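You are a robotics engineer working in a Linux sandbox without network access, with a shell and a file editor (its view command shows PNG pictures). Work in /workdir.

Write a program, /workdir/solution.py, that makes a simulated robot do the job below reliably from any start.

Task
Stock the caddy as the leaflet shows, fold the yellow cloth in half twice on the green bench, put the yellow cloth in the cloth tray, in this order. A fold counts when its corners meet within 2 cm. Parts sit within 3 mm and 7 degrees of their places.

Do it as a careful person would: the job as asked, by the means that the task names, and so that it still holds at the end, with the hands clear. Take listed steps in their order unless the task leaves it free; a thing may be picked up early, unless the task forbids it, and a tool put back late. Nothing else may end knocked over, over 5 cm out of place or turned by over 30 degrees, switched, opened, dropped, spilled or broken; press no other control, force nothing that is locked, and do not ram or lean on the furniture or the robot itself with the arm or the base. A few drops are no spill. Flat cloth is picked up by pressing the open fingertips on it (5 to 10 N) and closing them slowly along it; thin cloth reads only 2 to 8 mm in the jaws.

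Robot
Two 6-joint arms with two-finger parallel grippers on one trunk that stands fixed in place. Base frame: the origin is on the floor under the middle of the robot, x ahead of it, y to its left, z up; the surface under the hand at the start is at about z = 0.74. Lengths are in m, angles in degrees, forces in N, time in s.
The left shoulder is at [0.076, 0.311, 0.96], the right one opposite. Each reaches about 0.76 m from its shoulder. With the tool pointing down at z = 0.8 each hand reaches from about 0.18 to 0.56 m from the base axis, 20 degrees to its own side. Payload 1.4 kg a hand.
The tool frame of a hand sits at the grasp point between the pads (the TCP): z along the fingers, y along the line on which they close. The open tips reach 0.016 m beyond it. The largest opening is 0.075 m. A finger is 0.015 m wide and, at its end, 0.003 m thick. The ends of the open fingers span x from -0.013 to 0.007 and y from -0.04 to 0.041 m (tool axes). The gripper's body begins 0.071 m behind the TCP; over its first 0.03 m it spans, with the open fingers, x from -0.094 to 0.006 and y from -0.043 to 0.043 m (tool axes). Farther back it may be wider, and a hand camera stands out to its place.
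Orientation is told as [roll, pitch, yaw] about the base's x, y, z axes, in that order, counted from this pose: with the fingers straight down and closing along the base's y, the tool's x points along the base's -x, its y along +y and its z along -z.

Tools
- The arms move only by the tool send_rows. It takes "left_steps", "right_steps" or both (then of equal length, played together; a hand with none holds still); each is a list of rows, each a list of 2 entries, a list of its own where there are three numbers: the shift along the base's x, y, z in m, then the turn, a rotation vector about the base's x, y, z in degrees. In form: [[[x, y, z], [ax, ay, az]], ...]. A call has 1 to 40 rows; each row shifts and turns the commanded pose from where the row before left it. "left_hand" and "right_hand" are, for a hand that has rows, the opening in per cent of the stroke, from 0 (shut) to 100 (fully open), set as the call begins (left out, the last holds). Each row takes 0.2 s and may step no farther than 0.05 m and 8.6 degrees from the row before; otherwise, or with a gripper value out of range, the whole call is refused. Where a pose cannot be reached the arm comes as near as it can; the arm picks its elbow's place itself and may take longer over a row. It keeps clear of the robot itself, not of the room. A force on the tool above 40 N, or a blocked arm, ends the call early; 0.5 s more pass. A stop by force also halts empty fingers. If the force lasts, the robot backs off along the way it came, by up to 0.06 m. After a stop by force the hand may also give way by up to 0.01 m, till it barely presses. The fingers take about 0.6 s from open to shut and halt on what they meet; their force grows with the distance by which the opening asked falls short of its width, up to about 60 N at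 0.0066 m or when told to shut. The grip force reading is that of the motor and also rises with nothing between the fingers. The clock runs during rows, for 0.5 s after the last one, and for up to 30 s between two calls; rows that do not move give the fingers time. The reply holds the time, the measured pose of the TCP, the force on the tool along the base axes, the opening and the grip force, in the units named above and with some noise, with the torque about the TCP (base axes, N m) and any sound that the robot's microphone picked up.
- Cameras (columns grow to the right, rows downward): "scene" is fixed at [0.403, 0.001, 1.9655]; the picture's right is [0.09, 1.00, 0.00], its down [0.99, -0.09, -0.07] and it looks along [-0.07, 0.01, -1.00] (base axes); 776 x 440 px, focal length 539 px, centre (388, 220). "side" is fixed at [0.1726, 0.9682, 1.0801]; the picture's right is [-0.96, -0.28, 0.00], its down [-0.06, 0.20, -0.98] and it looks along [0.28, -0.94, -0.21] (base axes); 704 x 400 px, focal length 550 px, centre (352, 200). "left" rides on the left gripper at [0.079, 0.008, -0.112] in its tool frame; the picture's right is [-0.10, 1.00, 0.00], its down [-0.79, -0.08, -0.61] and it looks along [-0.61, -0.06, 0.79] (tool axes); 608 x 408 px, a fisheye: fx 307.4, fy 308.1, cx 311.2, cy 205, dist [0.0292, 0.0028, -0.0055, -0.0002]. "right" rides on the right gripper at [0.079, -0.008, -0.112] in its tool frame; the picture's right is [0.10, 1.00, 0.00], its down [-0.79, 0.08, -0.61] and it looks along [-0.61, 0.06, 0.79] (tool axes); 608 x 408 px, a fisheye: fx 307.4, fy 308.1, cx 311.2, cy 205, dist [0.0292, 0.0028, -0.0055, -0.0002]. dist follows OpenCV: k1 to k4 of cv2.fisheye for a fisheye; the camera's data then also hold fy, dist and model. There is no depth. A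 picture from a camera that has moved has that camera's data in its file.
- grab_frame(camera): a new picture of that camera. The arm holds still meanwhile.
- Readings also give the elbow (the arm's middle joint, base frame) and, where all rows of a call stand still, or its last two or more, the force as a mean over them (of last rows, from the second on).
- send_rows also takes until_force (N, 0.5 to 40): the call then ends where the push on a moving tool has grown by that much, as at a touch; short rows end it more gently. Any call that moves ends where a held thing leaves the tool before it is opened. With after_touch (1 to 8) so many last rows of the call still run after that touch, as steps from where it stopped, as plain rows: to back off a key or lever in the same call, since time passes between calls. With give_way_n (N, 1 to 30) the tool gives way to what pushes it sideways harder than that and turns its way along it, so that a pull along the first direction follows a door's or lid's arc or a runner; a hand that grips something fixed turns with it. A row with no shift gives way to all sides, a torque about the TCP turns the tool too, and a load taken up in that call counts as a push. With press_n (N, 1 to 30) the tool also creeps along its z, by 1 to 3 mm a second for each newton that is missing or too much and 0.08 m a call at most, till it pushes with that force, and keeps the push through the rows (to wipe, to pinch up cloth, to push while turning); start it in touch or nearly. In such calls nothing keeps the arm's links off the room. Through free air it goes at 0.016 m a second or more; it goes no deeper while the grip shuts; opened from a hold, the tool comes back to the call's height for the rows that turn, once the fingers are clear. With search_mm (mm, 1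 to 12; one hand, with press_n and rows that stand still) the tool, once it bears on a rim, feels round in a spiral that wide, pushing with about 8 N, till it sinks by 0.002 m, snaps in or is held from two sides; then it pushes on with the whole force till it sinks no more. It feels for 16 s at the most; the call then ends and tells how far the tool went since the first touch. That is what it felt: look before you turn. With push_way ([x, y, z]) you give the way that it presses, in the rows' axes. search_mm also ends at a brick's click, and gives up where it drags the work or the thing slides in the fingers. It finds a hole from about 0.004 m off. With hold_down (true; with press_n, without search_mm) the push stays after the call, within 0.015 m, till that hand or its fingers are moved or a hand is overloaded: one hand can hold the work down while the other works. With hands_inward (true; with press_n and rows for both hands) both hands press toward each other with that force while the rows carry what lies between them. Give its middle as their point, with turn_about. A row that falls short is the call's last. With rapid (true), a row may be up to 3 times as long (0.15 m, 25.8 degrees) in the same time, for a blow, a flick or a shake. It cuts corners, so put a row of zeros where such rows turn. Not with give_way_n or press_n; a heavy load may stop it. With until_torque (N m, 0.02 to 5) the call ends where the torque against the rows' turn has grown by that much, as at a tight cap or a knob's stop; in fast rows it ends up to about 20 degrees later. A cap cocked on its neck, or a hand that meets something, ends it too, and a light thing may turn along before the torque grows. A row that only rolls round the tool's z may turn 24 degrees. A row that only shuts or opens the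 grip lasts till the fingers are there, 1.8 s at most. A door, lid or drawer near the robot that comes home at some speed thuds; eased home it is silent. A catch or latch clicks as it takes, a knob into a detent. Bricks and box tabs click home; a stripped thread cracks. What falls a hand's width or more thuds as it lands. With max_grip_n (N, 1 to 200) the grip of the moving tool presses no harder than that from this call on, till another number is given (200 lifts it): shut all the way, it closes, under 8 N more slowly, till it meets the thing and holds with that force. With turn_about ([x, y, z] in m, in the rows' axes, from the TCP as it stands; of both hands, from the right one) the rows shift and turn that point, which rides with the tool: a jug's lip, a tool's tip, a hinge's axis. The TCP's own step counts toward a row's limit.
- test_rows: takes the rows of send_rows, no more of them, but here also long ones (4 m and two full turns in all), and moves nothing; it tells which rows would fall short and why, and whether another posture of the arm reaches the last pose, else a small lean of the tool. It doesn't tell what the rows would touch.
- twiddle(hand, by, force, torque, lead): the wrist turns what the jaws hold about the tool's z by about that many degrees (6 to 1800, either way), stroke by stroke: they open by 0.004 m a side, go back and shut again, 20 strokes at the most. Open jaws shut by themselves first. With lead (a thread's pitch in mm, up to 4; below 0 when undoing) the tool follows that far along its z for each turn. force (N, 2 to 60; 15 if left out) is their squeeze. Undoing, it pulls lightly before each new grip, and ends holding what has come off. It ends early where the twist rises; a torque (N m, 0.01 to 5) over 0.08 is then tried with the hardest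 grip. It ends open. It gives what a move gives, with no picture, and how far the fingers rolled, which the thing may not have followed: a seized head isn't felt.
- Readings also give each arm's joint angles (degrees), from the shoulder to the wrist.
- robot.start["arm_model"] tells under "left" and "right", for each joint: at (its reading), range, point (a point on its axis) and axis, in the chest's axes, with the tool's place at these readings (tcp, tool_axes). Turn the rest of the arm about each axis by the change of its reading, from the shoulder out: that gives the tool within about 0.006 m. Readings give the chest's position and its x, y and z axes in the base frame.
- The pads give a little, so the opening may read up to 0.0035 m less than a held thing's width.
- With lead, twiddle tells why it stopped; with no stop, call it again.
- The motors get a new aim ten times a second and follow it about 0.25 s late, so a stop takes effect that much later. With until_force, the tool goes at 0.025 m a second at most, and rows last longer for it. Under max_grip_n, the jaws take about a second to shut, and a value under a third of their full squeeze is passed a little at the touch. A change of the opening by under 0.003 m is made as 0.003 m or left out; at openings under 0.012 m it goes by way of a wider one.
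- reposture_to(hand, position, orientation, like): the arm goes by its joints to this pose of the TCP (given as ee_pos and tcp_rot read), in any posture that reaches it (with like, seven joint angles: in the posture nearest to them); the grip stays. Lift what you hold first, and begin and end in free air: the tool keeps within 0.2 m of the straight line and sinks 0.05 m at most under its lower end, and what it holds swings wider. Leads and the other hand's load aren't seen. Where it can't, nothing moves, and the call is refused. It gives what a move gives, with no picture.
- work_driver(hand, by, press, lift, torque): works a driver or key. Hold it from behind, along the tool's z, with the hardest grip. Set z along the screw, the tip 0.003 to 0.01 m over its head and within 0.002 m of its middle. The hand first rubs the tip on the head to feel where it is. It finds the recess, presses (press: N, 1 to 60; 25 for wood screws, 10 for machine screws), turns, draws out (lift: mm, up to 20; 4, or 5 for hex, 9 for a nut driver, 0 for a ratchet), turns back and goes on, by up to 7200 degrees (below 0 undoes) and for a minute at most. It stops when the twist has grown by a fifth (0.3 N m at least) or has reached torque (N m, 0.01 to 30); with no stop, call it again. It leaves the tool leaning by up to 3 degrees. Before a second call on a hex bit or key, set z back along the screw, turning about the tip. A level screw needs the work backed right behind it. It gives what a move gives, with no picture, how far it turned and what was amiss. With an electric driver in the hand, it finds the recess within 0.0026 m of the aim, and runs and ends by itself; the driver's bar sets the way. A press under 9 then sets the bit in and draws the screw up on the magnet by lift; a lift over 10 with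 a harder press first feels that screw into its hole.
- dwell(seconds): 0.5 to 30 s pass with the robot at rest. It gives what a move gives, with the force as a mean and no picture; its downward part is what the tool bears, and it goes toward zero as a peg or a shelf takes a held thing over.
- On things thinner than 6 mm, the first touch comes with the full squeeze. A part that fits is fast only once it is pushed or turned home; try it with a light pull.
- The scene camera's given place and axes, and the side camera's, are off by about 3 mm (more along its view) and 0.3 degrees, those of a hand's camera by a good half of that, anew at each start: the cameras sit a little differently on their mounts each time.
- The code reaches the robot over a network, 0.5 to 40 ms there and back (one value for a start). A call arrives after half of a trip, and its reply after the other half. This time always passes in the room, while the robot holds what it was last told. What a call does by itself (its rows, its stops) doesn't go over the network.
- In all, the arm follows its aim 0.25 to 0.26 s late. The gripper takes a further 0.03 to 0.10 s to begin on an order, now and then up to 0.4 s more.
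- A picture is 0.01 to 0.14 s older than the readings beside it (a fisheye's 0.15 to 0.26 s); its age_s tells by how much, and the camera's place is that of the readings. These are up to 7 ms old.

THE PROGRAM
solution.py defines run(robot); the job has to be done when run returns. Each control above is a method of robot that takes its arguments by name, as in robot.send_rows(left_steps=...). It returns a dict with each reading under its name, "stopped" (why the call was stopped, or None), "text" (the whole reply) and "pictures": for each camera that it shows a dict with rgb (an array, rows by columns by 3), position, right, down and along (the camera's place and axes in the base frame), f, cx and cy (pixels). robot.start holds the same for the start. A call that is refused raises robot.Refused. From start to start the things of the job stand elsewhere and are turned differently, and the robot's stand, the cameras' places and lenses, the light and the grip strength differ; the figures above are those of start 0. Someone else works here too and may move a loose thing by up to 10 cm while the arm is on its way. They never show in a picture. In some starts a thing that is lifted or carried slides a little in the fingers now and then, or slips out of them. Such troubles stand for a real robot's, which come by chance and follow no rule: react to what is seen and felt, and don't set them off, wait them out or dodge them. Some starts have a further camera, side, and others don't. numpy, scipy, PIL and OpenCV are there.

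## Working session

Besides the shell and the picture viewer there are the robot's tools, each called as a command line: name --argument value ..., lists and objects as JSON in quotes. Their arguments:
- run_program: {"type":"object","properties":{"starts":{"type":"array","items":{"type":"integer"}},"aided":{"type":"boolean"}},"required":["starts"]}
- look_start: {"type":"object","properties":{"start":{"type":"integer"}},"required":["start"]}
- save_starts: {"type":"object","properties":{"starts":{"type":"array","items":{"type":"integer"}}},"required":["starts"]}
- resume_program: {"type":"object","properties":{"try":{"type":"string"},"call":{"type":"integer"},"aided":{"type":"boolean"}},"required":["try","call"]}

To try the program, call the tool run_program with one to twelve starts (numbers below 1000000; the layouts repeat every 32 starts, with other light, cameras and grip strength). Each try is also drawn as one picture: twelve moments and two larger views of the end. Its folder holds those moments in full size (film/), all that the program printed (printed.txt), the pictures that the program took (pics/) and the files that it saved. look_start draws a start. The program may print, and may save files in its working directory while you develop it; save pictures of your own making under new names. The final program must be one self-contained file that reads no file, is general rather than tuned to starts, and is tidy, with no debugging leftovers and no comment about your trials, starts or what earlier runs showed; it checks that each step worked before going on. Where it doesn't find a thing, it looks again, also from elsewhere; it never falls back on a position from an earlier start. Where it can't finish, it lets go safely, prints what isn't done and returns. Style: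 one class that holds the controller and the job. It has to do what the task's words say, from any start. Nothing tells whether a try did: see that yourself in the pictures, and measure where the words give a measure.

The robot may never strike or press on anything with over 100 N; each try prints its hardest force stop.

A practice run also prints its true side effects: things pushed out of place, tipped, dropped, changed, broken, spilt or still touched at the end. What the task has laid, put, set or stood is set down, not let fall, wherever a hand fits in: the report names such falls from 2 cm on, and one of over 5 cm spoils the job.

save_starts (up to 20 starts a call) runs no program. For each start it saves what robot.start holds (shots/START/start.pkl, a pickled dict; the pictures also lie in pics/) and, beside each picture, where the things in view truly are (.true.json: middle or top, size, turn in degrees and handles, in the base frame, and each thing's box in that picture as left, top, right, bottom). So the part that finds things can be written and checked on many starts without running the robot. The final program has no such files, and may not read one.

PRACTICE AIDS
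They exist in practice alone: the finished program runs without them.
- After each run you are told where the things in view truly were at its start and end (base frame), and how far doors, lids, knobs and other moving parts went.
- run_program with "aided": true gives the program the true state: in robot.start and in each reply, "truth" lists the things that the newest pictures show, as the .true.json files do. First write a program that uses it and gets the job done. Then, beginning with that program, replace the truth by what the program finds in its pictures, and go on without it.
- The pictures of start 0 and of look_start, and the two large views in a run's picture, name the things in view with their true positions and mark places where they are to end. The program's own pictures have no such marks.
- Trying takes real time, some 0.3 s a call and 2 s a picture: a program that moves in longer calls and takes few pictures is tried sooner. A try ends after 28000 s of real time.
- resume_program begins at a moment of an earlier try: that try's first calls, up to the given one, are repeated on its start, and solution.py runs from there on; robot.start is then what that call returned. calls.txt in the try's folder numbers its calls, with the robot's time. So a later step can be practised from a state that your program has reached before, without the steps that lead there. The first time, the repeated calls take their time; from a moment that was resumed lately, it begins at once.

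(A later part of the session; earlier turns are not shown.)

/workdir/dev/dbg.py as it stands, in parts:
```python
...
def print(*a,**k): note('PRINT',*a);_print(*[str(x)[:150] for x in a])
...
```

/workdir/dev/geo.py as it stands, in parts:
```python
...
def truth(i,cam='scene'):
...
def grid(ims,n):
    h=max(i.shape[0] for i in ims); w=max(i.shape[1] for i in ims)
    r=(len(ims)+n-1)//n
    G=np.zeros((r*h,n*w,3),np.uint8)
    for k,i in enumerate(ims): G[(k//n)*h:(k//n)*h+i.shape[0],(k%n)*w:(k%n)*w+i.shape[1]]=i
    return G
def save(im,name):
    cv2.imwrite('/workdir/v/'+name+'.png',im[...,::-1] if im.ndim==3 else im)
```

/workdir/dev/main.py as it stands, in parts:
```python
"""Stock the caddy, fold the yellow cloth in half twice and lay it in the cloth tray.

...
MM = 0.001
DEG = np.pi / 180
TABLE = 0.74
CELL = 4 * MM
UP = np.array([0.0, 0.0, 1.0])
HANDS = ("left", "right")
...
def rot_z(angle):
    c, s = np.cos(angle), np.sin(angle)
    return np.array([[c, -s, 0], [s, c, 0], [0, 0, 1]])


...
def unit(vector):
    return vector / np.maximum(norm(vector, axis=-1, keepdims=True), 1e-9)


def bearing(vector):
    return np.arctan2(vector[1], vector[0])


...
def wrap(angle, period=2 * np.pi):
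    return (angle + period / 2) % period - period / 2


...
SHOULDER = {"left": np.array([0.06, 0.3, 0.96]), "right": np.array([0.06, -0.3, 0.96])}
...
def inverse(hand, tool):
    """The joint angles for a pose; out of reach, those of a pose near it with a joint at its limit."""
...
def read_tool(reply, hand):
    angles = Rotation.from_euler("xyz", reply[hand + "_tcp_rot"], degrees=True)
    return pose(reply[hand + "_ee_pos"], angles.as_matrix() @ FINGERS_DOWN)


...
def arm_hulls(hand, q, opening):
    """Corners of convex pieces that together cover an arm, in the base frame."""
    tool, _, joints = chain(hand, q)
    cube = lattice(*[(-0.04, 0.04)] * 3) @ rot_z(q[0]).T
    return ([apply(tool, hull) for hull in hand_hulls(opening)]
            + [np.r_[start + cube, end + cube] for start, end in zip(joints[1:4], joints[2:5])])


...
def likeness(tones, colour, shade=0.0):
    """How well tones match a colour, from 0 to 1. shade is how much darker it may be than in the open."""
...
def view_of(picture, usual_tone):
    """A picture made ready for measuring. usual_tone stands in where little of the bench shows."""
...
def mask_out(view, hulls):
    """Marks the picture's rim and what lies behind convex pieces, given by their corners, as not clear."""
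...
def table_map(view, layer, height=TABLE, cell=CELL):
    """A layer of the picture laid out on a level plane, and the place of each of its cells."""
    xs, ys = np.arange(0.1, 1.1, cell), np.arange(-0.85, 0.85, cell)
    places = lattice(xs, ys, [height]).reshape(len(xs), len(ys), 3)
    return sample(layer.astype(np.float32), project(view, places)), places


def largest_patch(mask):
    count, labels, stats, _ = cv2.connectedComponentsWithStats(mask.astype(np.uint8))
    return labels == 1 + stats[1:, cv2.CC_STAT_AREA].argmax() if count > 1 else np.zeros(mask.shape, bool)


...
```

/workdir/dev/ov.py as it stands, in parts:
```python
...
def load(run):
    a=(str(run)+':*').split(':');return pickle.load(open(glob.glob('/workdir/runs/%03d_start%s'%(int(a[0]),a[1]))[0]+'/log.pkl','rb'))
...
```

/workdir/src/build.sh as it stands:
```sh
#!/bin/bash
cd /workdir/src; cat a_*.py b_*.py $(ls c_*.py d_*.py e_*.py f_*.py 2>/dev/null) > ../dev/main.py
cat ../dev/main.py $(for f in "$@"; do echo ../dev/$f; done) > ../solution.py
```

View /workdir/start0/pics/000_scene.png

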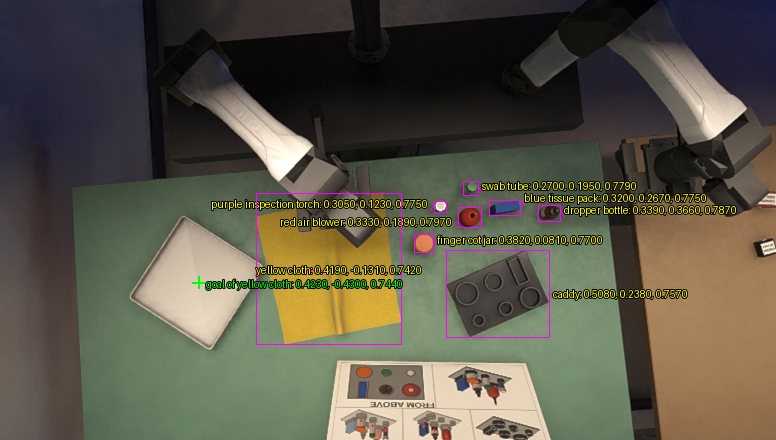

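```bash
cd /workdir; cat dev/e3.py | head -80; cat dev/geo.py | head -60; nproc; free -g; ls shots | wc -l; ls runs/013_start1
```

```text
import numpy as np,cv2,pickle,time
from scipy.spatial.transform import Rotation as Rot
np.set_printoptions(precision=2,suppress=True,linewidth=200)
def pose(p=(0,0,0),R=None):
    T=np.eye(4);T[:3,3]=p
    if R is not None:T[:3,:3]=R
    return T
def rx(a): c,s=np.cos(a),np.sin(a);return np.array([[1,0,0],[0,c,-s],[0,s,c]])
def ry(a): c,s=np.cos(a),np.sin(a);return np.array([[c,0,s],[0,1,0],[-s,0,c]])
def rz(a): c,s=np.cos(a),np.sin(a);return np.array([[c,-s,0],[s,c,0],[0,0,1]])
BASE={'left':np.array([.06,.3,.96]),'right':np.array([.06,-.3,.96])}
TOOL=ry(np.pi/2)
def fk(h,q):
    A=rz(q[0]);p=BASE[h]+A@(np.array([.02,0,0])+ry(q[1])@[0,0,.264]+ry(q[1]+q[2])@[.245,0,.06]+ry(q[1:4].sum())@[.0739,0,0])
    R=A@ry(q[1:4].sum())@rz(q[4])@rx(q[5])@TOOL
    return pose(p+R@[.044,0,.1663],R)
def ik(h,T):
    R=T[:3,:3];w=T[:3,3]-R@[.044,0,.1663]-BASE[h];q0=np.arctan2(w[1],w[0]);R=rz(-q0)@R@TOOL.T
    pitch=np.arctan2(-R[2,0],R[0,0]);q4=np.arcsin(R[1,0]);q5=np.arctan2(-R[1,2],R[1,1])
    x=np.hypot(w[0],w[1])-.02-.0739*np.cos(pitch);z=w[2]+.0739*np.sin(pitch);l=np.hypot(.245,.06)
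    c=(x*x+z*z-.264**2-l*l)/(2*.264*l)
    if abs(c)>1: return None
    b=np.arccos(c);q1=np.arctan2(x,z)-np.arctan2(l*np.sin(b),.264+l*c);q2=b-np.arctan2(.245,.06)
    return np.array([q0,q1,q2,pitch-q1-q2,q4,q5])
R0=np.diag([-1.,1,-1]);D=np.radians(1)
def rd(r,h): return pose(r[h+'_ee_pos'],Rot.from_euler('xyz',r[h+'_tcp_rot'],degrees=True).as_matrix()@R0)
def row(A,B): return [list(B[:3,3]-A[:3,3]),list(np.degrees(Rot.from_matrix(B[:3,:3]@A[:3,:3].T).as_rotvec()))]
def run(robot):
    log=[];h='left';rng=np.random.default_rng(0)
    try:
        T=pose((.42,.26,.88),ry(-20*D)@R0)
        print(robot.start['left_ee_pos'],robot.start['left_tcp_rot'],robot.start['text'][:1500])
        r=robot.reposture_to(hand=h,position=list(T[:3,3]),orientation=[0,-20,0]);print(r['text'])
        cmd=ik(h,T);q=ik(h,rd(r,h));print('after reposture',(q-cmd)/D)
        def go(qs,hold=0,pic=False,tag=''):
            nonlocal cmd,q
            rows=[];c0=cmd
            for c in qs: rows.append(row(fk(h,cmd),fk(h,c)));cmd=c
            r=robot.send_rows(left_steps=rows+[[[0,0,0],[0,0,0]]]*hold);q0=q;q=ik(h,rd(r,h))
            p=robot.grab_frame(camera=h)['pictures'][h] if pic else None
            log.append((cmd.copy(),q,r,p,tag));print(tag,'dc',(cmd-c0)/D,'dq',(q-q0)/D,'lag',(q-cmd)/D,r['stopped'] or '')
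        base=cmd.copy()
        for sg in (1,-1):
            go([base+sg*2*D*np.array([1,1,-1,1,1,1])],pic=True,tag='big')
            go([cmd],tag='rest');go([cmd],hold=4,tag='rest')
        for sg in (1,-1):
            for k in range(10): go([cmd+sg*D*np.array([.2,.35,-.3,.25,.2,.2])],hold=1,pic=True,tag='creep')
        w=np.array([.35,1,.75,.55,.3,.4])*D;lag={1:-w.copy(),-1:w.copy()}
        for k in range(24):
            d=rng.normal(size=6)*D*[.6,.6,.6,1,1,1];sg=np.sign(d);want=q+d
            go([want-np.where(sg>0,lag[1],lag[-1])],hold=1,pic=True,tag='fine');print('     err',(q-want)/D)
            for s in (1,-1):
                m=(sg==s)&((q-want+d)*sg>.1*D);lag[s][m]=(q-cmd)[m]
        res=[];t=time.time()
        for k in range(260):
            p=np.array([rng.uniform(.16,.45),rng.uniform(-.15,.6),rng.choice([.76,.8,.9,1.])]);G=pose(p,rz(rng.uniform(-100,100)*D)@ry(-rng.uniform(0,55)*D)@R0);g=ik(h,G)
            if g is None or (abs(g[3:])>[85*D,85*D,115*D]).any() or abs(g[0])>140*D or not -80*D<g[1]<115*D or not -62*D<g[2]<83*D: continue
            qs=np.linspace(cmd,g,13);r=robot.test_rows(left_steps=[row(fk(h,a),fk(h,b)) for a,b in zip(qs,qs[1:])]);res.append((qs,r))
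        print(len(res),time.time()-t);print({k:v for k,v in res[0][1].items() if k!='truth'});pickle.dump(res,open('reach.pkl','wb'))
    finally: pickle.dump(log,open('log.pkl','wb'))
import numpy as np,cv2,json,pickle
def load(i): return pickle.load(open(f'/workdir/shots/{i}/start.pkl','rb'))
def truth(i,cam='scene'):
    out={}
    for c in ['left','right','side','scene']:
        try: t=json.load(open(f'/workdir/shots/{i}/pics/000_{c}.true.json'))
        except Exception: continue
        for th in t['things']:
            if th['name']=='cloth tray' and 'top' not in th: continue
            out[th['name']]=th
    return out
def proj(p,P):
    P=np.asarray(P,float); d=P-p['position']
    x=d@p['right'];y=d@p['down'];z=d@p['along']
    if p.get('model')=='fisheye':
        r=np.hypot(x,y); th=np.arctan2(r,z); k=p['dist']; t2=th*th
        td=th*(1+t2*(k[0]+t2*(k[1]+t2*(k[2]+t2*k[3]))))
        s=td/np.maximum(r,1e-12)
        return np.stack([p['f']*x*s+p['cx'],p['fy']*y*s+p['cy']],-1)
    return np.stack([p['f']*x/z+p['cx'],p['f']*y/z+p['cy']],-1)
def ortho(p,c,yaw,w,h,res,z):
    a=np.radians(yaw); u=np.array([np.cos(a),np.sin(a)]); v=np.array([np.sin(a),-np.cos(a)])
    U,V=np.meshgrid((np.arange(int(w/res))+.5)*res-w/2,(np.arange(int(h/res))+.5)*res-h/2)
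    P=np.stack([c[0]+U*u[0]+V*v[0],c[1]+U*u[1]+V*v[1],np.full_like(U,z)],-1)
    q=proj(p,P).astype(np.float32)
    return cv2.remap(p['rgb'],q[...,0],q[...,1],cv2.INTER_CUBIC)
def grid(ims,n):
    h=max(i.shape[0] for i in ims); w=max(i.shape[1] for i in ims)
    r=(len(ims)+n-1)//n
    G=np.zeros((r*h,n*w,3),np.uint8)
    for k,i in enumerate(ims): G[(k//n)*h:(k//n)*h+i.shape[0],(k%n)*w:(k%n)*w+i.shape[1]]=i
    return G
def save(im,name):
    cv2.imwrite('/workdir/v/'+name+'.png',im[...,::-1] if im.ndim==3 else im)
2
               total        used        free      shared  buff/cache   available
Mem:               3           0           2           0           0           3
Swap:              0           0           0
32
calls.txt
film
film.png
log.pkl
log.txt
pics
printed.txt
solution.py
```

```bash
cd /workdir/dev; cat > lay.py <<'E'
import geo,numpy as np,cv2
from main import *
print(geo.truth(0)['yellow cloth']); print(geo.truth(0)['cloth tray']); print(geo.truth(0).keys())
ims=[]
for i in range(32):
    t=geo.truth(i);S=300
    im=np.full((int(.95*S),int(1.35*S)//1,3),255,np.uint8)
    P=lambda p:(int((p[1]+.7)*S),int(p[0]*S))
    c=np.array(t['yellow cloth']['corners'])
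    cv2.fillConvexPoly(im,cv2.convexHull(np.array([P(p) for p in c])),(240,210,60))
    for n,h in(('cloth tray',(.11,.11)),('caddy',(.098,.064))):
        o=t[n];m=o.get('centre',o.get('top'));R=rot_z(o['yaw']*DEG)[:2,:2]
        cv2.polylines(im,[np.array([P(m[:2]+R@(np.array(s)*h)) for s in((1,1),(1,-1),(-1,-1),(-1,1))])],True,(0,0,0))
    for n,o in t.items():
        if 'leaflet' in n or 'sheet' in n:
            m=o.get('centre',o.get('top'));cv2.circle(im,P(m),4,(0,0,255),-1)
    for h in HANDS:
        for r in(.485,.68): cv2.circle(im,P(SHOULDER[h]),int(r*S),(255,150,150) if r<.5 else (150,150,255))
    cv2.putText(im,str(i),(3,14),0,.5,(0,0,0));cv2.rectangle(im,(0,0),im.shape[1::-1],(0,0,0));ims.append(im)
g=geo.grid(ims,6);geo.save(cv2.resize(g,None,fx=1300/g.shape[1],fy=1300/g.shape[1],interpolation=cv2.INTER_AREA),'a')
E
python lay.py
```

```text
{'name': 'yellow cloth', 'centre': [0.419, -0.131, 0.742], 'corners': [[0.257, 0.002, 0.741], [0.287, -0.293, 0.741], [0.579, -0.248, 0.741], [0.553, 0.018, 0.741]], 'top_z': 0.765, 'own_corners': [[0.257, 0.002, 0.741], [0.287, -0.293, 0.741], [0.579, -0.248, 0.741], [0.553, 0.018, 0.741]], 'lies_open': 0.95, 'box': [256, 193, 401, 344]}
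{'name': 'cloth tray', 'top': [0.423, -0.43, 0.744], 'size': [0.208, 0.208], 'yaw': 53.0}
dict_keys(['caddy', 'blue tissue pack', 'red air blower', 'dropper bottle', 'purple inspection torch', 'swab tube', 'finger cot jar', 'yellow cloth', 'green bench', 'cloth tray'])
```

View /workdir/v/a.png

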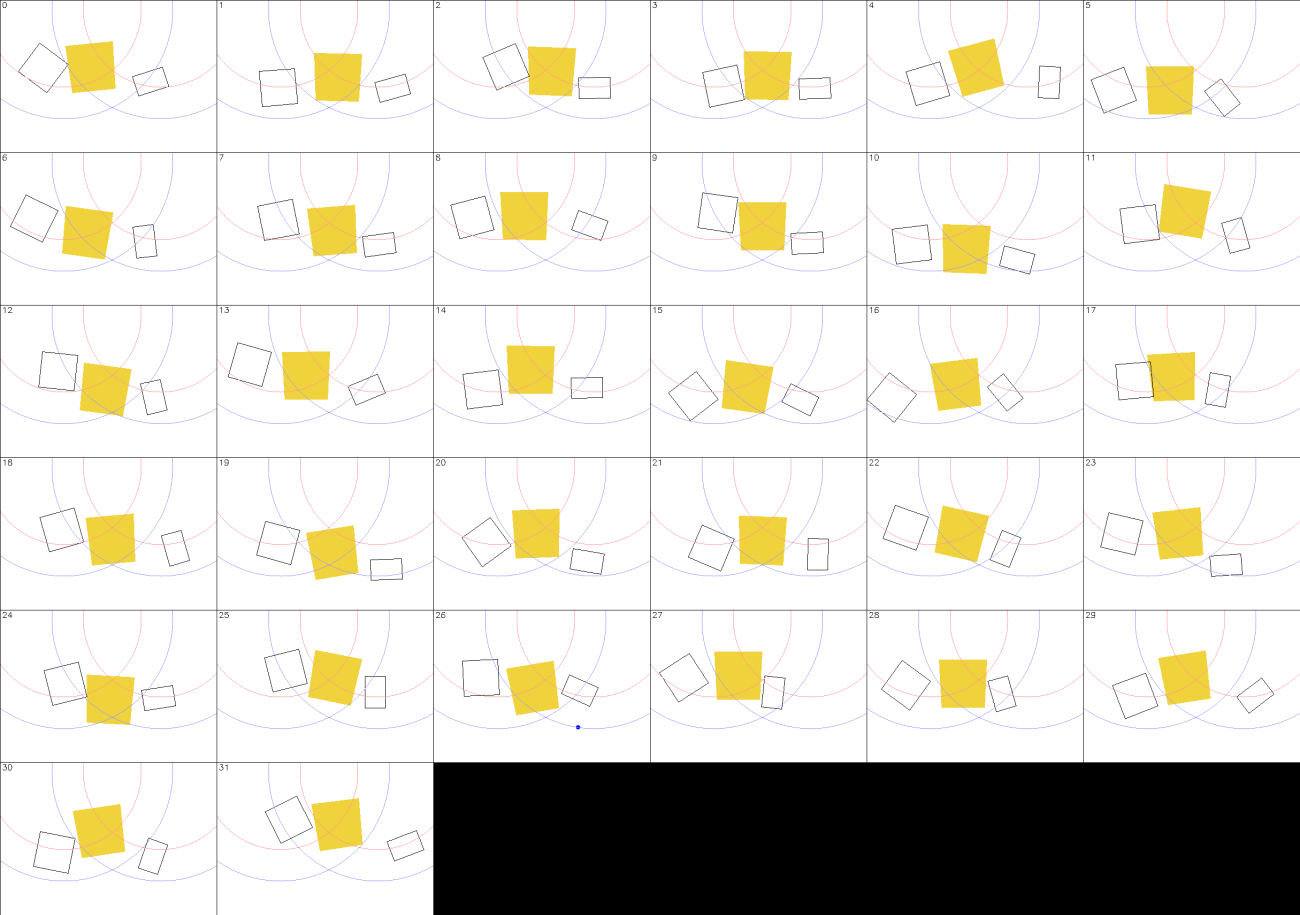

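```bash
cd /workdir; for r in runs/00[3-9]* runs/01[01]*; do echo $r $(grep -c press_n $r/solution.py) $(wc -l < $r/calls.txt); done; cat dev/e2.py | tail -50
```

```text
runs/003_start0 0 3
runs/004_start0 0 27
runs/005_start0 0 97
runs/006_start0 2 38
runs/007_start0 0 309
runs/008_start0 0 2
runs/009_start0 0 16
runs/010_start0 0 37
runs/011_start0 0 283
def run(robot):
    x=X(robot)
    try:
        A,B,C,D=np.array(x.thing('yellow cloth')['own_corners'])
        ex=(C+D-A-B);ex/=np.linalg.norm(ex);ey=np.array([-ex[1],ex[0],0]);yaw=np.degrees(np.arctan2(ex[1],ex[0]))
        up=np.array([0,0,1.]);g={'right':C-.015*ex+.03*ey,'left':D-.015*ex-.03*ey}
        O={'right':yo(yaw,15),'left':yo(yaw-20,28)}
        H=['left','right']
        x.tgo({h:(g[h]+.17*up-.04*ex,O[h]) for h in H},hand={h:55 for h in H})
        x.tgo({h:(g[h]+.03*up,O[h]) for h in H})
        x.pic('right');x.pic('left')
        for h in H:
            x.still([h],8,press_n=6,push_way=[0,0,-1],tag='press')
            x.pic(h)
            x.still([h],10,press_n=6,push_way=[0,0,-1],hand={h:0},max_grip_n=6,tag='close')
            x.still([h],2,hand={h:0},max_grip_n=200,tag='firm')
            x.pic(h);x.sync(h)
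        x.cloth('pinched')
        x.tgo({h:(g[h]+.06*up-.02*ex,O[h]) for h in H},tag='lift',step=.015)
        x.cloth('lift');x.pic('right');x.pic('left')
        t={'right':B+.01*ex+.02*ey,'left':A+.01*ex-.02*ey}
        for f,z in [(.25,.10),(.5,.12),(.75,.09),(.92,.05),(1,.028)]:
            x.tgo({h:(g[h]+(t[h]-g[h])*f+z*up,O[h]) for h in H},tag='arc',step=.015)
            if f in(.5,1): x.cloth('arc')
        x.pic('right');x.pic('left')
        x.still(H,3,hand={h:50 for h in H})
        x.tgo({h:(t[h]+.12*up-.02*ex,O[h]) for h in H},tag='up')
        x.cloth('done');x.pic('right');x.pic('left')
    finally: x.dump()
```

View /workdir/runs/006_start0/film.png

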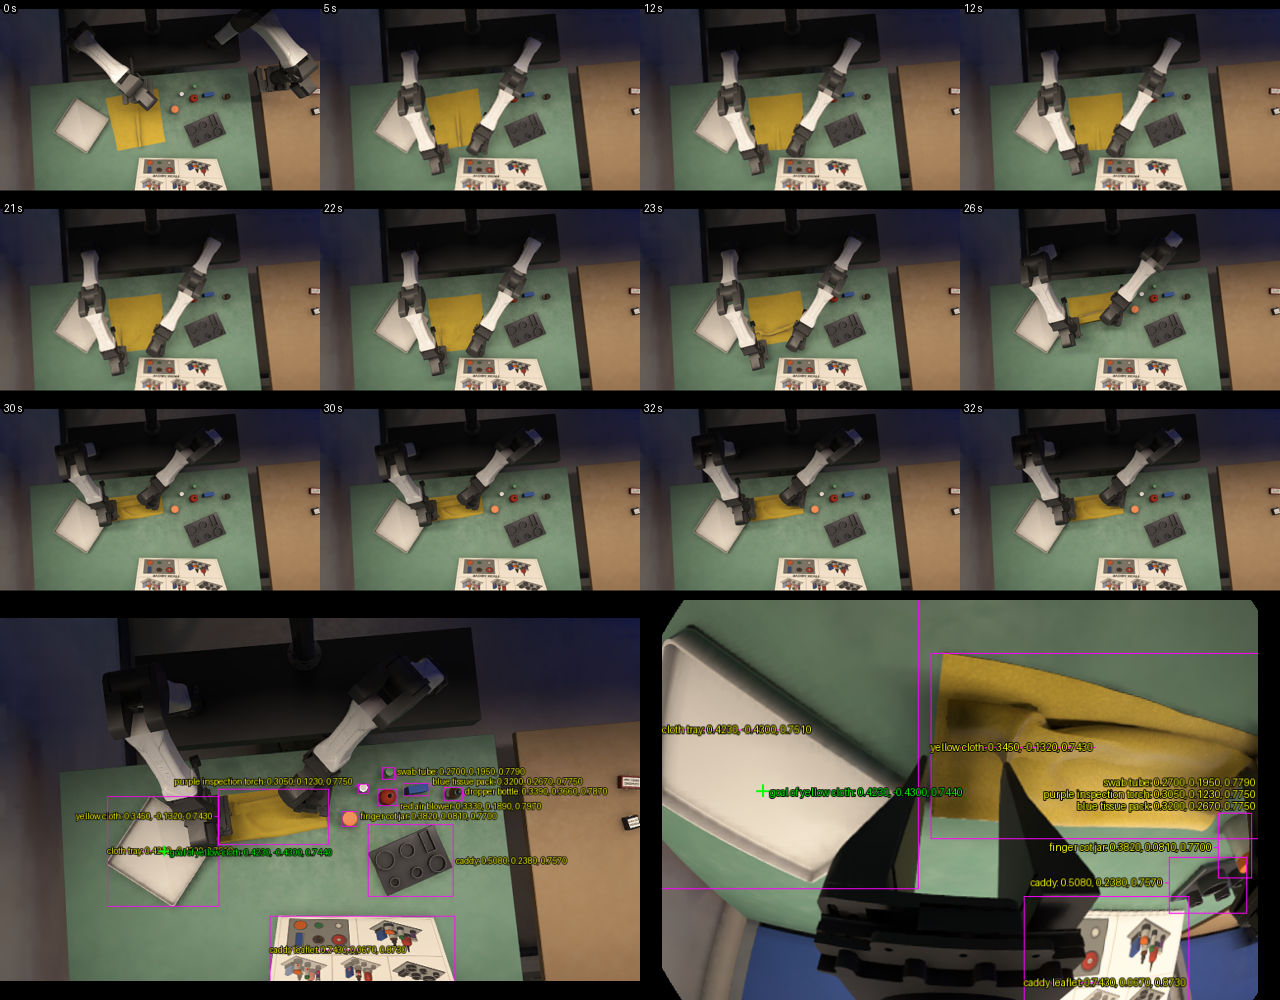

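```bash
cd /workdir; cut -c1-260 runs/006_start0/printed.txt | head -80; ls runs/006_start0/pics runs/006_start0/film
```

```text
 left n 16 wall 3.4 t 3.8 [ 0.5032 -0.0174  0.9116] err [2. 3. 2.] [-0.4 -0.4 -0.3] F [-2.2, 2.1, 0.3] gap 0.041 0.1 
 right n 16 wall 3.4 t 3.8 [ 0.524  -0.2232  0.9062] err [-1.5  1.9  2. ] [-0.2  0.1 -0.2] F [-9.7, -2.3, -1.3] gap 0.041 0.2 
 left n 5 wall 1.5 t 5.3 [ 0.535  -0.0155  0.7716] err [-5.1  0.5  1.3] [0.6 0.4 0.2] F [-6.7, 4.2, 1.3] gap 0.041 0.0 
 right n 5 wall 1.5 t 5.3 [ 0.5613 -0.2197  0.7674] err [-1.7  1.8  5.1] [-0.2  0.1 -0.4] F [-9.2, -1.4, 1.9] gap 0.041 0.0 
press left wall 3.8 dt 2.2 true [ 0.5447 -0.0185  0.7643] F [-2.3, 1.5, 3.5] gap 0.041 0.1 
close left wall 13.2 dt 5.0 true [ 0.5583 -0.0274  0.7629] F [-3.3, 1.3, 8.3] gap 0.0029 8.9 
firm left wall 4.1 dt 0.9 true [ 0.5586 -0.0275  0.7629] F [-2.3, 1.1, 8.8] gap 0.0022 60.0 
press right wall 6.7 dt 2.2 true [ 0.5647 -0.2174  0.766 ] F [-3.1, 0.3, 3.4] gap 0.041 0.0 
close right wall 20.1 dt 5.1 true [ 0.5725 -0.217   0.7652] F [-3.0, 0.3, 8.8] gap 0.0024 23.9 
firm right wall 4.1 dt 1.0 true [ 0.5725 -0.217   0.7652] F [-2.8, -0.2, 9.1] gap 0.0024 23.8 
CLOTH pinched [[0.288, 0.016, 0.741], [0.294, -0.282, 0.741], [0.588, -0.248, 0.741], [0.57, -0.013, 0.741]] 0.755 0.94
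lift left n 4 wall 5.8 t 23.1 [ 0.5173 -0.0203  0.7652] err [ -2.6  -2.6 -34.9] [-0.6  1.4 -0.3] F [7.1, -7.2, -0.6] gap 0.0022 60.2 
lift right n 4 wall 5.8 t 23.1 [ 0.54   -0.215   0.7589] err [ -4.2   8.3 -34.2] [1.6 1.1 0.7] F [8.9, 4.0, -1.2] gap 0.0024 24.1 
CLOTH lift [[0.27, 0.014, 0.741], [0.287, -0.282, 0.741], [0.552, -0.241, 0.741], [0.529, -0.004, 0.741]] 0.767 0.87
arc left n 5 wall 6.3 t 24.8 [ 0.4602 -0.0223  0.8014] err [-11.2  -6.8 -38.2] [-1.2  3.  -0.9] F [5.1, -7.3, -2.0] gap 0.0022 60.1 
arc right n 5 wall 6.3 t 24.8 [ 0.486  -0.2197  0.7992] err [-13.2  14.3 -35.5] [2.7 3.3 1. ] F [2.4, 3.7, -0.3] gap 0.0024 25.2 
arc left n 5 wall 4.8 t 26.3 [ 0.3938 -0.0303  0.8238] err [ -9.3 -15.1 -35.4] [-3.3  3.1 -1.2] F [3.9, -7.4, 0.0] gap 0.0022 60.4 
arc right n 5 wall 4.8 t 26.3 [ 0.4221 -0.2293  0.8233] err [-11.9  17.5 -33.6] [3.6 3.3 1. ] F [4.8, 5.4, -0.5] gap 0.0024 24.6 
CLOTH arc [[0.269, 0.014, 0.741], [0.287, -0.282, 0.741], [0.437, -0.236, 0.781], [0.402, -0.023, 0.786]] 0.82 0.52
arc left n 5 wall 5.6 t 28.0 [ 0.3275 -0.0387  0.7983] err [ -7.3 -24.1 -31. ] [-5.3  2.8 -1.1] F [3.0, -7.7, -1.3] gap 0.0022 59.9 
arc right n 5 wall 5.6 t 28.0 [ 0.3555 -0.2398  0.7967] err [-12.5  20.  -31.8] [4.6 3.2 0.7] F [4.2, 6.6, -2.6] gap 0.0024 25.2 
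arc left n 5 wall 2.9 t 29.0 [ 0.315  -0.0406  0.7895] err [ 26.4 -26.5  -0.5] [-5.7  2.8 -1.1] F [2.7, -7.5, -0.3] gap 0.0022 59.9 
arc right n 5 wall 2.9 t 29.0 [ 0.3393 -0.2425  0.7815] err [16.5 26.2 -7.4] [4.8 3.  0.7] F [2.5, 6.7, -1.7] gap 0.0024 25.3 
arc left n 3 wall 2.1 t 29.7 [ 0.3144 -0.0412  0.789 ] err [ 47.5 -27.3  20.5] [-5.7  2.7 -1.1] F [2.2, -6.9, -0.7] gap 0.0022 59.8 
arc right n 3 wall 2.1 t 29.7 [ 0.3347 -0.243   0.7753] err [33.2 29.9  8.6] [5.  2.5 0.6] F [3.2, 6.8, -1.6] gap 0.0024 25.7 
CLOTH arc [[0.269, 0.014, 0.741], [0.287, -0.282, 0.741], [0.355, -0.252, 0.744], [0.326, -0.032, 0.754]] 0.779 0.46
 left wall 4.6 dt 1.5 true [ 0.3044 -0.0119  0.7783] F [-0.4, -1.1, -0.5] gap 0.0372 0.1 
 right wall 4.6 dt 1.5 true [ 0.3294 -0.2619  0.7775] F [1.7, 0.7, 0.4] gap 0.0374 0.2 
up left n 3 wall 2.6 t 31.9 [ 0.3022 -0.0095  0.7771] err [ 54.4   7.4 -81.4] [ 1.3  4.5 -0. ] F [-0.2, -1.7, -1.1] gap 0.0372 0.0 
up right n 3 wall 2.6 t 31.9 [ 0.3226 -0.2648  0.8026] err [ 40.9  10.1 -59.7] [0.3 3.4 0.1] F [0.7, 1.4, -1.7] gap 0.0374 0.1 
CLOTH done [[0.268, 0.014, 0.741], [0.287, -0.282, 0.741], [0.354, -0.264, 0.744], [0.334, -0.011, 0.743]] 0.762 0.47
runs/006_start0/film:
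00_0s.png
01_5s.png
02_12s.png
03_12s.png
04_21s.png
05_22s.png
06_23s.png
07_26s.png
08_30s.png
09_30s.png
10_32s.png
11_32s.pngls: cannot access 'runs/006_start0/pics': No such file or directory
```

```bash
cd /workdir/dev; ls ../runs/006_start0; cat expbase.py | grep -n "def pic" -A8; python - <<'E'
import pickle,geo,numpy as np,cv2,glob
fs=sorted(glob.glob('/workdir/runs/006_start0/*.pkl'));print(fs)
L=pickle.load(open(fs[0],'rb'));print(len(L),type(L[0]))
for i,l in enumerate(L): print(i,[type(x).__name__ if not isinstance(x,str) else x for x in (l if isinstance(l,(tuple,list)) else l.keys())][:6])
E
```

```text
calls.txt
film
film.png
log.pkl
printed.txt
solution.py
33:    def pic(s,c,tag=''):
34-        r=s.robot.grab_frame(camera=c); s.truth=r.get('truth',s.truth)
35-        s.log.append(('pic',dict(cam=c,tag=tag,last=s.last),r));return r['pictures'][c]
36-    def thing(s,name): return [t for t in s.truth if t['name']==name][0]
37-    def dump(s): pickle.dump(s.log,open('log.pkl','wb'))
38-    DEL={'left':np.radians([-0.7,0.8,-2.1,2.2,-1.45,0]),'right':np.radians([0.1,-2.1,2.1,-0.7,-0.4,0])}
39-    def tocmd(s,h,p,R):
40-        q,e=s.arm[h].ik(np.array(p),R,s.q(h))
41-        if e>5e-4: print('UNREACH true',h,p,e)
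['/workdir/runs/006_start0/log.pkl']
39 <class 'tuple'>
0 ['start', 'NoneType', 'dict']
1 ['go', 'dict', 'dict']
2 ['go', 'dict', 'dict']
3 ['pic', 'dict', 'dict']
4 ['pic', 'dict', 'dict']
5 ['still', 'dict', 'dict']
6 ['pic', 'dict', 'dict']
7 ['still', 'dict', 'dict']
8 ['still', 'dict', 'dict']
9 ['pic', 'dict', 'dict']
10 ['still', 'dict', 'dict']
11 ['pic', 'dict', 'dict']
12 ['still', 'dict', 'dict']
13 ['still', 'dict', 'dict']
14 ['pic', 'dict', 'dict']
15 ['pic', 'dict', 'dict']
16 ['pic', 'dict', 'dict']
17 ['go', 'dict', 'dict']
18 ['pic', 'dict', 'dict']
19 ['pic', 'dict', 'dict']
20 ['pic', 'dict', 'dict']
21 ['pic', 'dict', 'dict']
22 ['go', 'dict', 'dict']
23 ['go', 'dict', 'dict']
24 ['pic', 'dict', 'dict']
25 ['pic', 'dict', 'dict']
26 ['go', 'dict', 'dict']
27 ['go', 'dict', 'dict']
28 ['go', 'dict', 'dict']
29 ['pic', 'dict', 'dict']
30 ['pic', 'dict', 'dict']
31 ['pic', 'dict', 'dict']
32 ['pic', 'dict', 'dict']
33 ['still', 'dict', 'dict']
34 ['go', 'dict', 'dict']
35 ['pic', 'dict', 'dict']
36 ['pic', 'dict', 'dict']
37 ['pic', 'dict', 'dict']
38 ['pic', 'dict', 'dict']
```

```bash
cd /workdir/dev; python - <<'E'
import pickle,geo,numpy as np,cv2,glob
L=pickle.load(open('/workdir/runs/006_start0/log.pkl','rb'))
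ims=[]
for i in (3,11,14,18,24,25,29,30,35):
    c=L[i][1]['cam'];im=np.ascontiguousarray(L[i][2]['pictures'][c]['rgb']);im=cv2.resize(im,(432,290),interpolation=cv2.INTER_AREA);cv2.putText(im,'%d %s'%(i,c),(3,14),0,.5,(255,255,255));ims.append(im)
print([(i,l[1]['cam']) for i,l in enumerate(L) if l[0]=='pic'])
geo.save(geo.grid(ims,3),'a')
E
```

```text
[(3, 'right'), (4, 'left'), (6, 'left'), (9, 'left'), (11, 'right'), (14, 'right'), (15, 'side'), (16, 'scene'), (18, 'side'), (19, 'scene'), (20, 'right'), (21, 'left'), (24, 'side'), (25, 'scene'), (29, 'side'), (30, 'scene'), (31, 'right'), (32, 'left'), (35, 'side'), (36, 'scene'), (37, 'right'), (38, 'left')]
```

View /workdir/v/a.png

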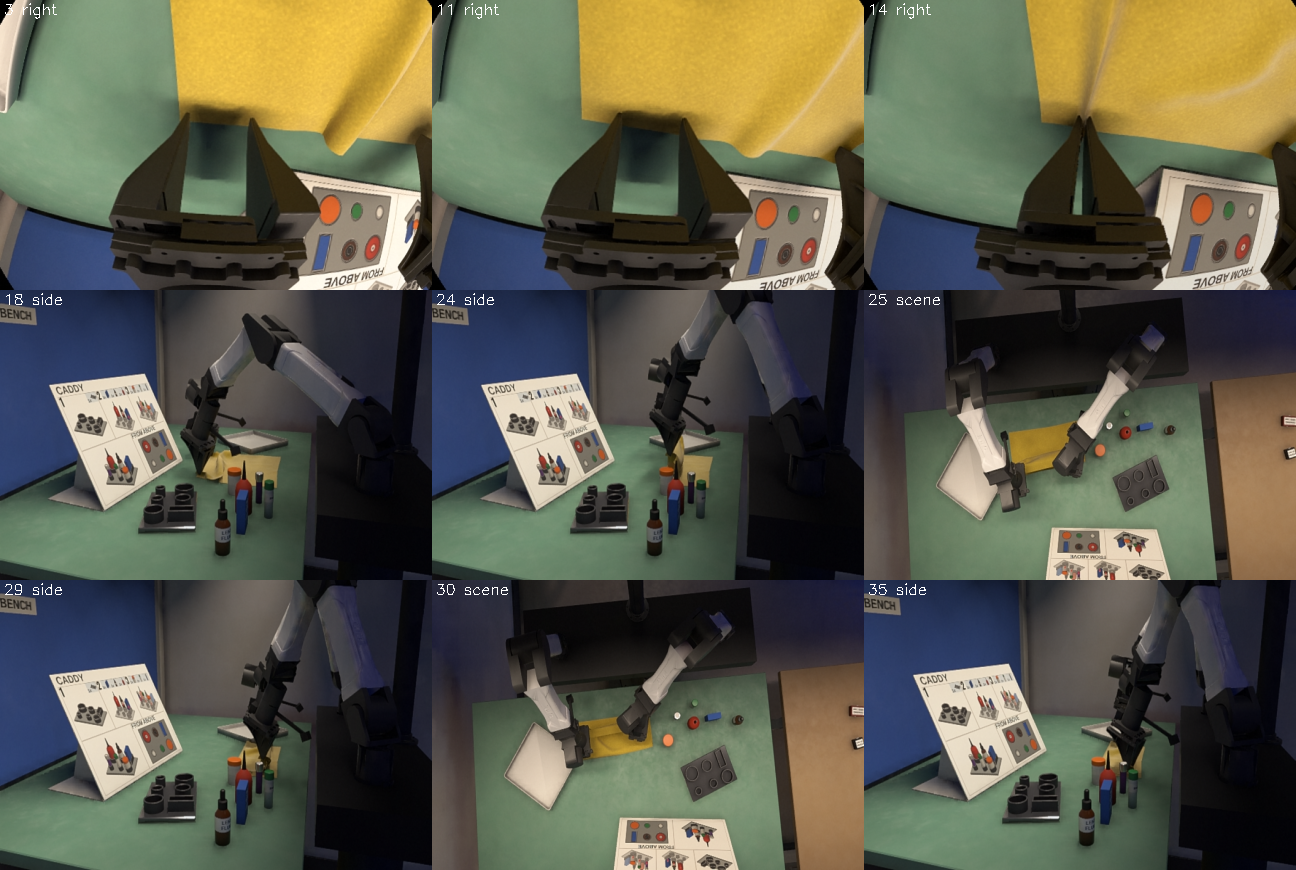

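```bash
cd /workdir/src; python - <<'E'
s=open('b_vision.py').read()
s+='''

def cloth_patch(view):
    """The yellow cloth on the bench: its area, and the points of its outline that are in clear view."""
    cell = CELL / 2
    yellow, places = table_map(view, likeness(view.tones, "yellow", view.shade), TABLE + MM, cell)
    clear = table_map(view, view.clear, TABLE + MM, cell)[0] > 0.99
    patch = cv2.morphologyEx(((yellow > 0.5) & clear).astype(np.uint8), cv2.MORPH_CLOSE, np.ones((3, 3), np.uint8))
    patch = largest_patch(patch).astype(np.uint8)
    if patch.sum() * cell ** 2 < 0.001:
        return None
    contour = max(cv2.findContours(patch, cv2.RETR_EXTERNAL, cv2.CHAIN_APPROX_NONE)[0], key=len)
    rows, columns = contour[:, 0, 1], contour[:, 0, 0]
    free = cv2.erode(clear.astype(np.uint8), np.ones((5, 5), np.uint8))[rows, columns] > 0
    return Bag(area=cv2.contourArea(contour) * cell ** 2, rim=places[rows, columns], free=free)


def fit_corners(outline, corners, band):
    """Moves the sides of a four-cornered figure onto the outline points near them. Also tells which sides were seen."""
    lines, seen = [], []
    for start, end in zip(corners, np.roll(corners, -1, 0)):
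        length, along = norm(end - start), unit(end - start)
        across = np.cross(along, UP)
        share, aside = (outline - start) @ along / length, (outline - start) @ across
        near = (abs(share - 0.5) < 0.47) & (abs(aside) < band)
        basis, aside, ends = np.c_[1 - share, share][near], aside[near], np.zeros(2)
        seen.append(near.sum() >= 12)
        if seen[-1]:
            ends += np.median(aside)
            for spread in (band, band / 2, 4 * MM, 3 * MM, 2 * MM, 2 * MM):
                weighted = basis.T / (1 + ((aside - basis @ ends) / spread) ** 2) ** 2
                ends = np.linalg.solve(weighted @ basis + 0.02 * np.array([[1.01, -1], [-1, 1.01]]), weighted @ aside)
        lines.append(np.cross(np.r_[(start + ends[0] * across)[:2], 1], np.r_[(end + ends[1] * across)[:2], 1]))
    crossings = np.cross(np.roll(lines, 1, 0), lines)
    return np.c_[crossings[:, :2] / crossings[:, 2:], [TABLE] * 4], seen


def corners_of(patch):
    """The four corners of a patch of cloth, anticlockwise from the near right one."""
    box = np.c_[cv2.boxPoints(cv2.minAreaRect(patch.rim[:, :2].astype(np.float32))), [TABLE] * 4]
    box = box[np.argsort([wrap(bearing(corner - box.mean(0))) for corner in box])]
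    return fit_corners(patch.rim[patch.free], box, 0.025)[0]
'''
open('b_vision.py','w').write(s)
E
./build.sh; cd ../dev; cat > t_cl.py <<'E'
from main import *;import geo,time
np.set_printoptions(precision=0,suppress=True,linewidth=200)
for i in range(32):
    st=geo.load(i);v=view_of(st['pictures']['scene'],np.array([-.2,-.18,4.6],np.float32))
    hulls=[]
    for h in HANDS: hulls+=arm_hulls(h,inverse(h,read_tool(st,h)),.075)
    mask_out(v,hulls);t=time.time();p=cloth_patch(v);c=corners_of(p);T=np.array(geo.truth(i)['yellow cloth']['corners'])
    e=np.array([(x-T[norm(T-x,axis=1).argmin()])[:2] for x in c])*1000
    b=geo.truth(i)['green bench']
    print(i,'%.3f'%p.area,e.mean(0),(e-e.mean(0)).ravel(),norm(c-np.roll(c,-1,0),axis=1)*1000,'%.2f'%(time.time()-t),c.mean(0)[:2]*1000,'bench',np.array(b.get('top',b.get('centre'))[:2])*1000,b.get('yaw'))
E
python t_cl.py
```

```text
0 0.064 [-5. -1.] [-0.  0. -1.  4.  0. -4.  1. -1.] [296. 260. 296. 296.] 0.05 [ 414. -131.] bench [ 580. -100.] 90.0
1 0.084 [-2. -2.] [-2. -1.  0.  1.  2. -1. -0.  1.] [298. 266. 299. 297.] 0.03 [480.  51.] bench [630.  50.] 90.0
2 0.078 [-1. -2.] [-1. -1.  1.  2.  2. -3. -2.  1.] [299. 261. 300. 298.] 0.03 [443.  33.] bench [630.  50.] 90.0
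3 0.035 [41. -1.] [ 30.   4. -33.   3. -32.   2.  34.  -9.] [233. 266. 230. 284.] 0.03 [512.  30.] bench [680.  50.] 90.0
4 0.084 [-11.   3.] [-1. -4.  2.  2.  0.  4. -1. -2.] [299. 268. 299. 297.] 0.03 [413.  -7.] bench [580.   0.] 90.0
5 0.084 [ 4. -7.] [-2. -1.  1.  1.  3. -2. -1.  2.] [298. 263. 300. 298.] 0.03 [ 568. -166.] bench [ 680. -150.] 90.0
6 0.042 [6. 1.] [  1.  22.  -0.  -7.   1. -10.  -1.  -5.] [298. 263. 298. 269.] 0.04 [ 507. -160.] bench [ 630. -150.] 90.0
7 0.048 [-6. -2.] [  2.   2.   3.   4.   5.   3. -10.  -9.] [297. 265. 312. 286.] 0.03 [482.  24.] bench [630.  50.] 90.0
8 0.066 [-8.  1.] [-5.  0.  1.  3.  2. -4.  2.  0.] [301. 260. 297. 296.] 0.03 [ 388. -132.] bench [ 580. -100.] 90.0
9 0.077 [-2.  5.] [ 0. -1.  0.  3.  1. -3. -2.  0.] [296. 261. 299. 297.] 0.03 [458.   5.] bench [630.   0.] 90.0
10 0.083 [-3. -4.] [-1. -0.  1.  2.  2. -3. -2.  1.] [297. 262. 300. 298.] 0.03 [599. -86.] bench [730. -50.] 90.0
11 0.069 [-7.  3.] [ 1. -0.  2.  3.  1. -2. -4. -0.] [296. 263. 302. 295.] 0.03 [360. -69.] bench [580. -50.] 90.0
12 0.083 [-3.  1.] [-2. -0.  1.  2.  2. -4. -1.  2.] [298. 261. 300. 298.] 0.03 [524. -47.] bench [630. -50.] 90.0
13 0.007 [-36. -41.] [ 30. -44. -31. -31. -31.  37.  32.  38.] [235.  68. 234.  83.] 0.03 [405. -42.] bench [ 580. -150.] 90.0
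14 0.031 [-2.  2.] [-1. 12. -0. -3.  1. -7. -0. -2.] [295. 263. 298. 282.] 0.04 [402. -92.] bench [630. -50.] 90.0
15 0.063 [-1. -4.] [ 1.  0.  2.  3.  1.  1. -4. -5.] [297. 264. 301. 290.] 0.03 [ 513. -104.] bench [ 630. -100.] 90.0
16 0.047 [ -7. -15.] [ -2.  20.  -3.  24.   2.  -6.   3. -38.] [296. 237. 299. 238.] 0.05 [ 488. -154.] bench [ 630. -150.] 90.0
17 0.080 [ 4. -8.] [-5.  3.  3.  2.  2. -4.  1. -1.] [295. 250. 297. 292.] 0.03 [ 452. -152.] bench [ 630. -100.] 90.0
18 0.034 [18. -1.] [ 24.   6. -17.   4. -17.   0.  10. -10.] [255. 263. 270. 282.] 0.03 [531.  -6.] bench [630.   0.] 90.0
19 0.080 [-0.  2.] [-1.  0. -1.  3.  2. -3. -0. -0.] [295. 261. 298. 296.] 0.03 [593.  29.] bench [730.  50.] 90.0
20 0.036 [-0.  3.] [ 10.   3.  -3.   8.  -2.   5.  -6. -16.] [284. 264. 301. 277.] 0.03 [474. -54.] bench [680. -50.] 90.0
21 0.053 [-6. -3.] [ 2. -0.  0.  3. -1. -4. -1.  1.] [294. 260. 297. 297.] 0.03 [511.  -4.] bench [730.   0.] 90.0
22 0.083 [ 4. -2.] [-1. -0.  1.  4.  0. -3. -0.  0.] [297. 261. 298. 297.] 0.03 [ 481. -115.] bench [ 630. -100.] 90.0
23 0.045 [ 6. -9.] [  1.   5.   2.   7.   3.   7.  -5. -19.] [297. 267. 306. 274.] 0.03 [ 481. -113.] bench [ 680. -100.] 90.0
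24 0.082 [ 4. -9.] [-1. -1.  0.  2.  2. -3. -1.  2.] [298. 262. 299. 298.] 0.04 [564. -25.] bench [680.   0.] 90.0
25 0.074 [ 4. -0.] [-1.  1.  1.  1.  1. -3. -0.  1.] [297. 263. 299. 296.] 0.03 [427.  31.] bench [580.  50.] 90.0
26 0.042 [60. 28.] [ -69.   10.   81. -117.   48.  122.  -59.  -15.] [197. 396. 196. 396.] 0.03 [ 560. -119.] bench [630. -50.] 90.0
27 0.034 [  9. -59.] [  1.  58.   3.  63.   2. -43.  -6. -78.] [297. 160. 305. 160.] 0.03 [ 419. -208.] bench [ 580. -150.] 90.0
28 0.084 [ -1. -14.] [-1. -4.  2.  4.  0.  1. -2. -0.] [299. 264. 299. 300.] 0.03 [ 459. -113.] bench [ 630. -100.] 90.0
29 0.038 [37. -7.] [-57.  33.  68. -92.  36.  96. -47. -37.] [177. 358. 180. 362.] 0.04 [ 474. -142.] bench [630. -50.] 90.0
30 0.046 [ 1. 10.] [-2. 20.  0. -5.  1. -9.  0. -7.] [294. 263. 297. 269.] 0.04 [431. -67.] bench [630. -50.] 90.0
31 0.082 [ 5. -2.] [-2. -1.  0.  4.  4. -4. -2.  0.] [298. 256. 296. 297.] 0.04 [392.  55.] bench [580.  50.] 90.0
```

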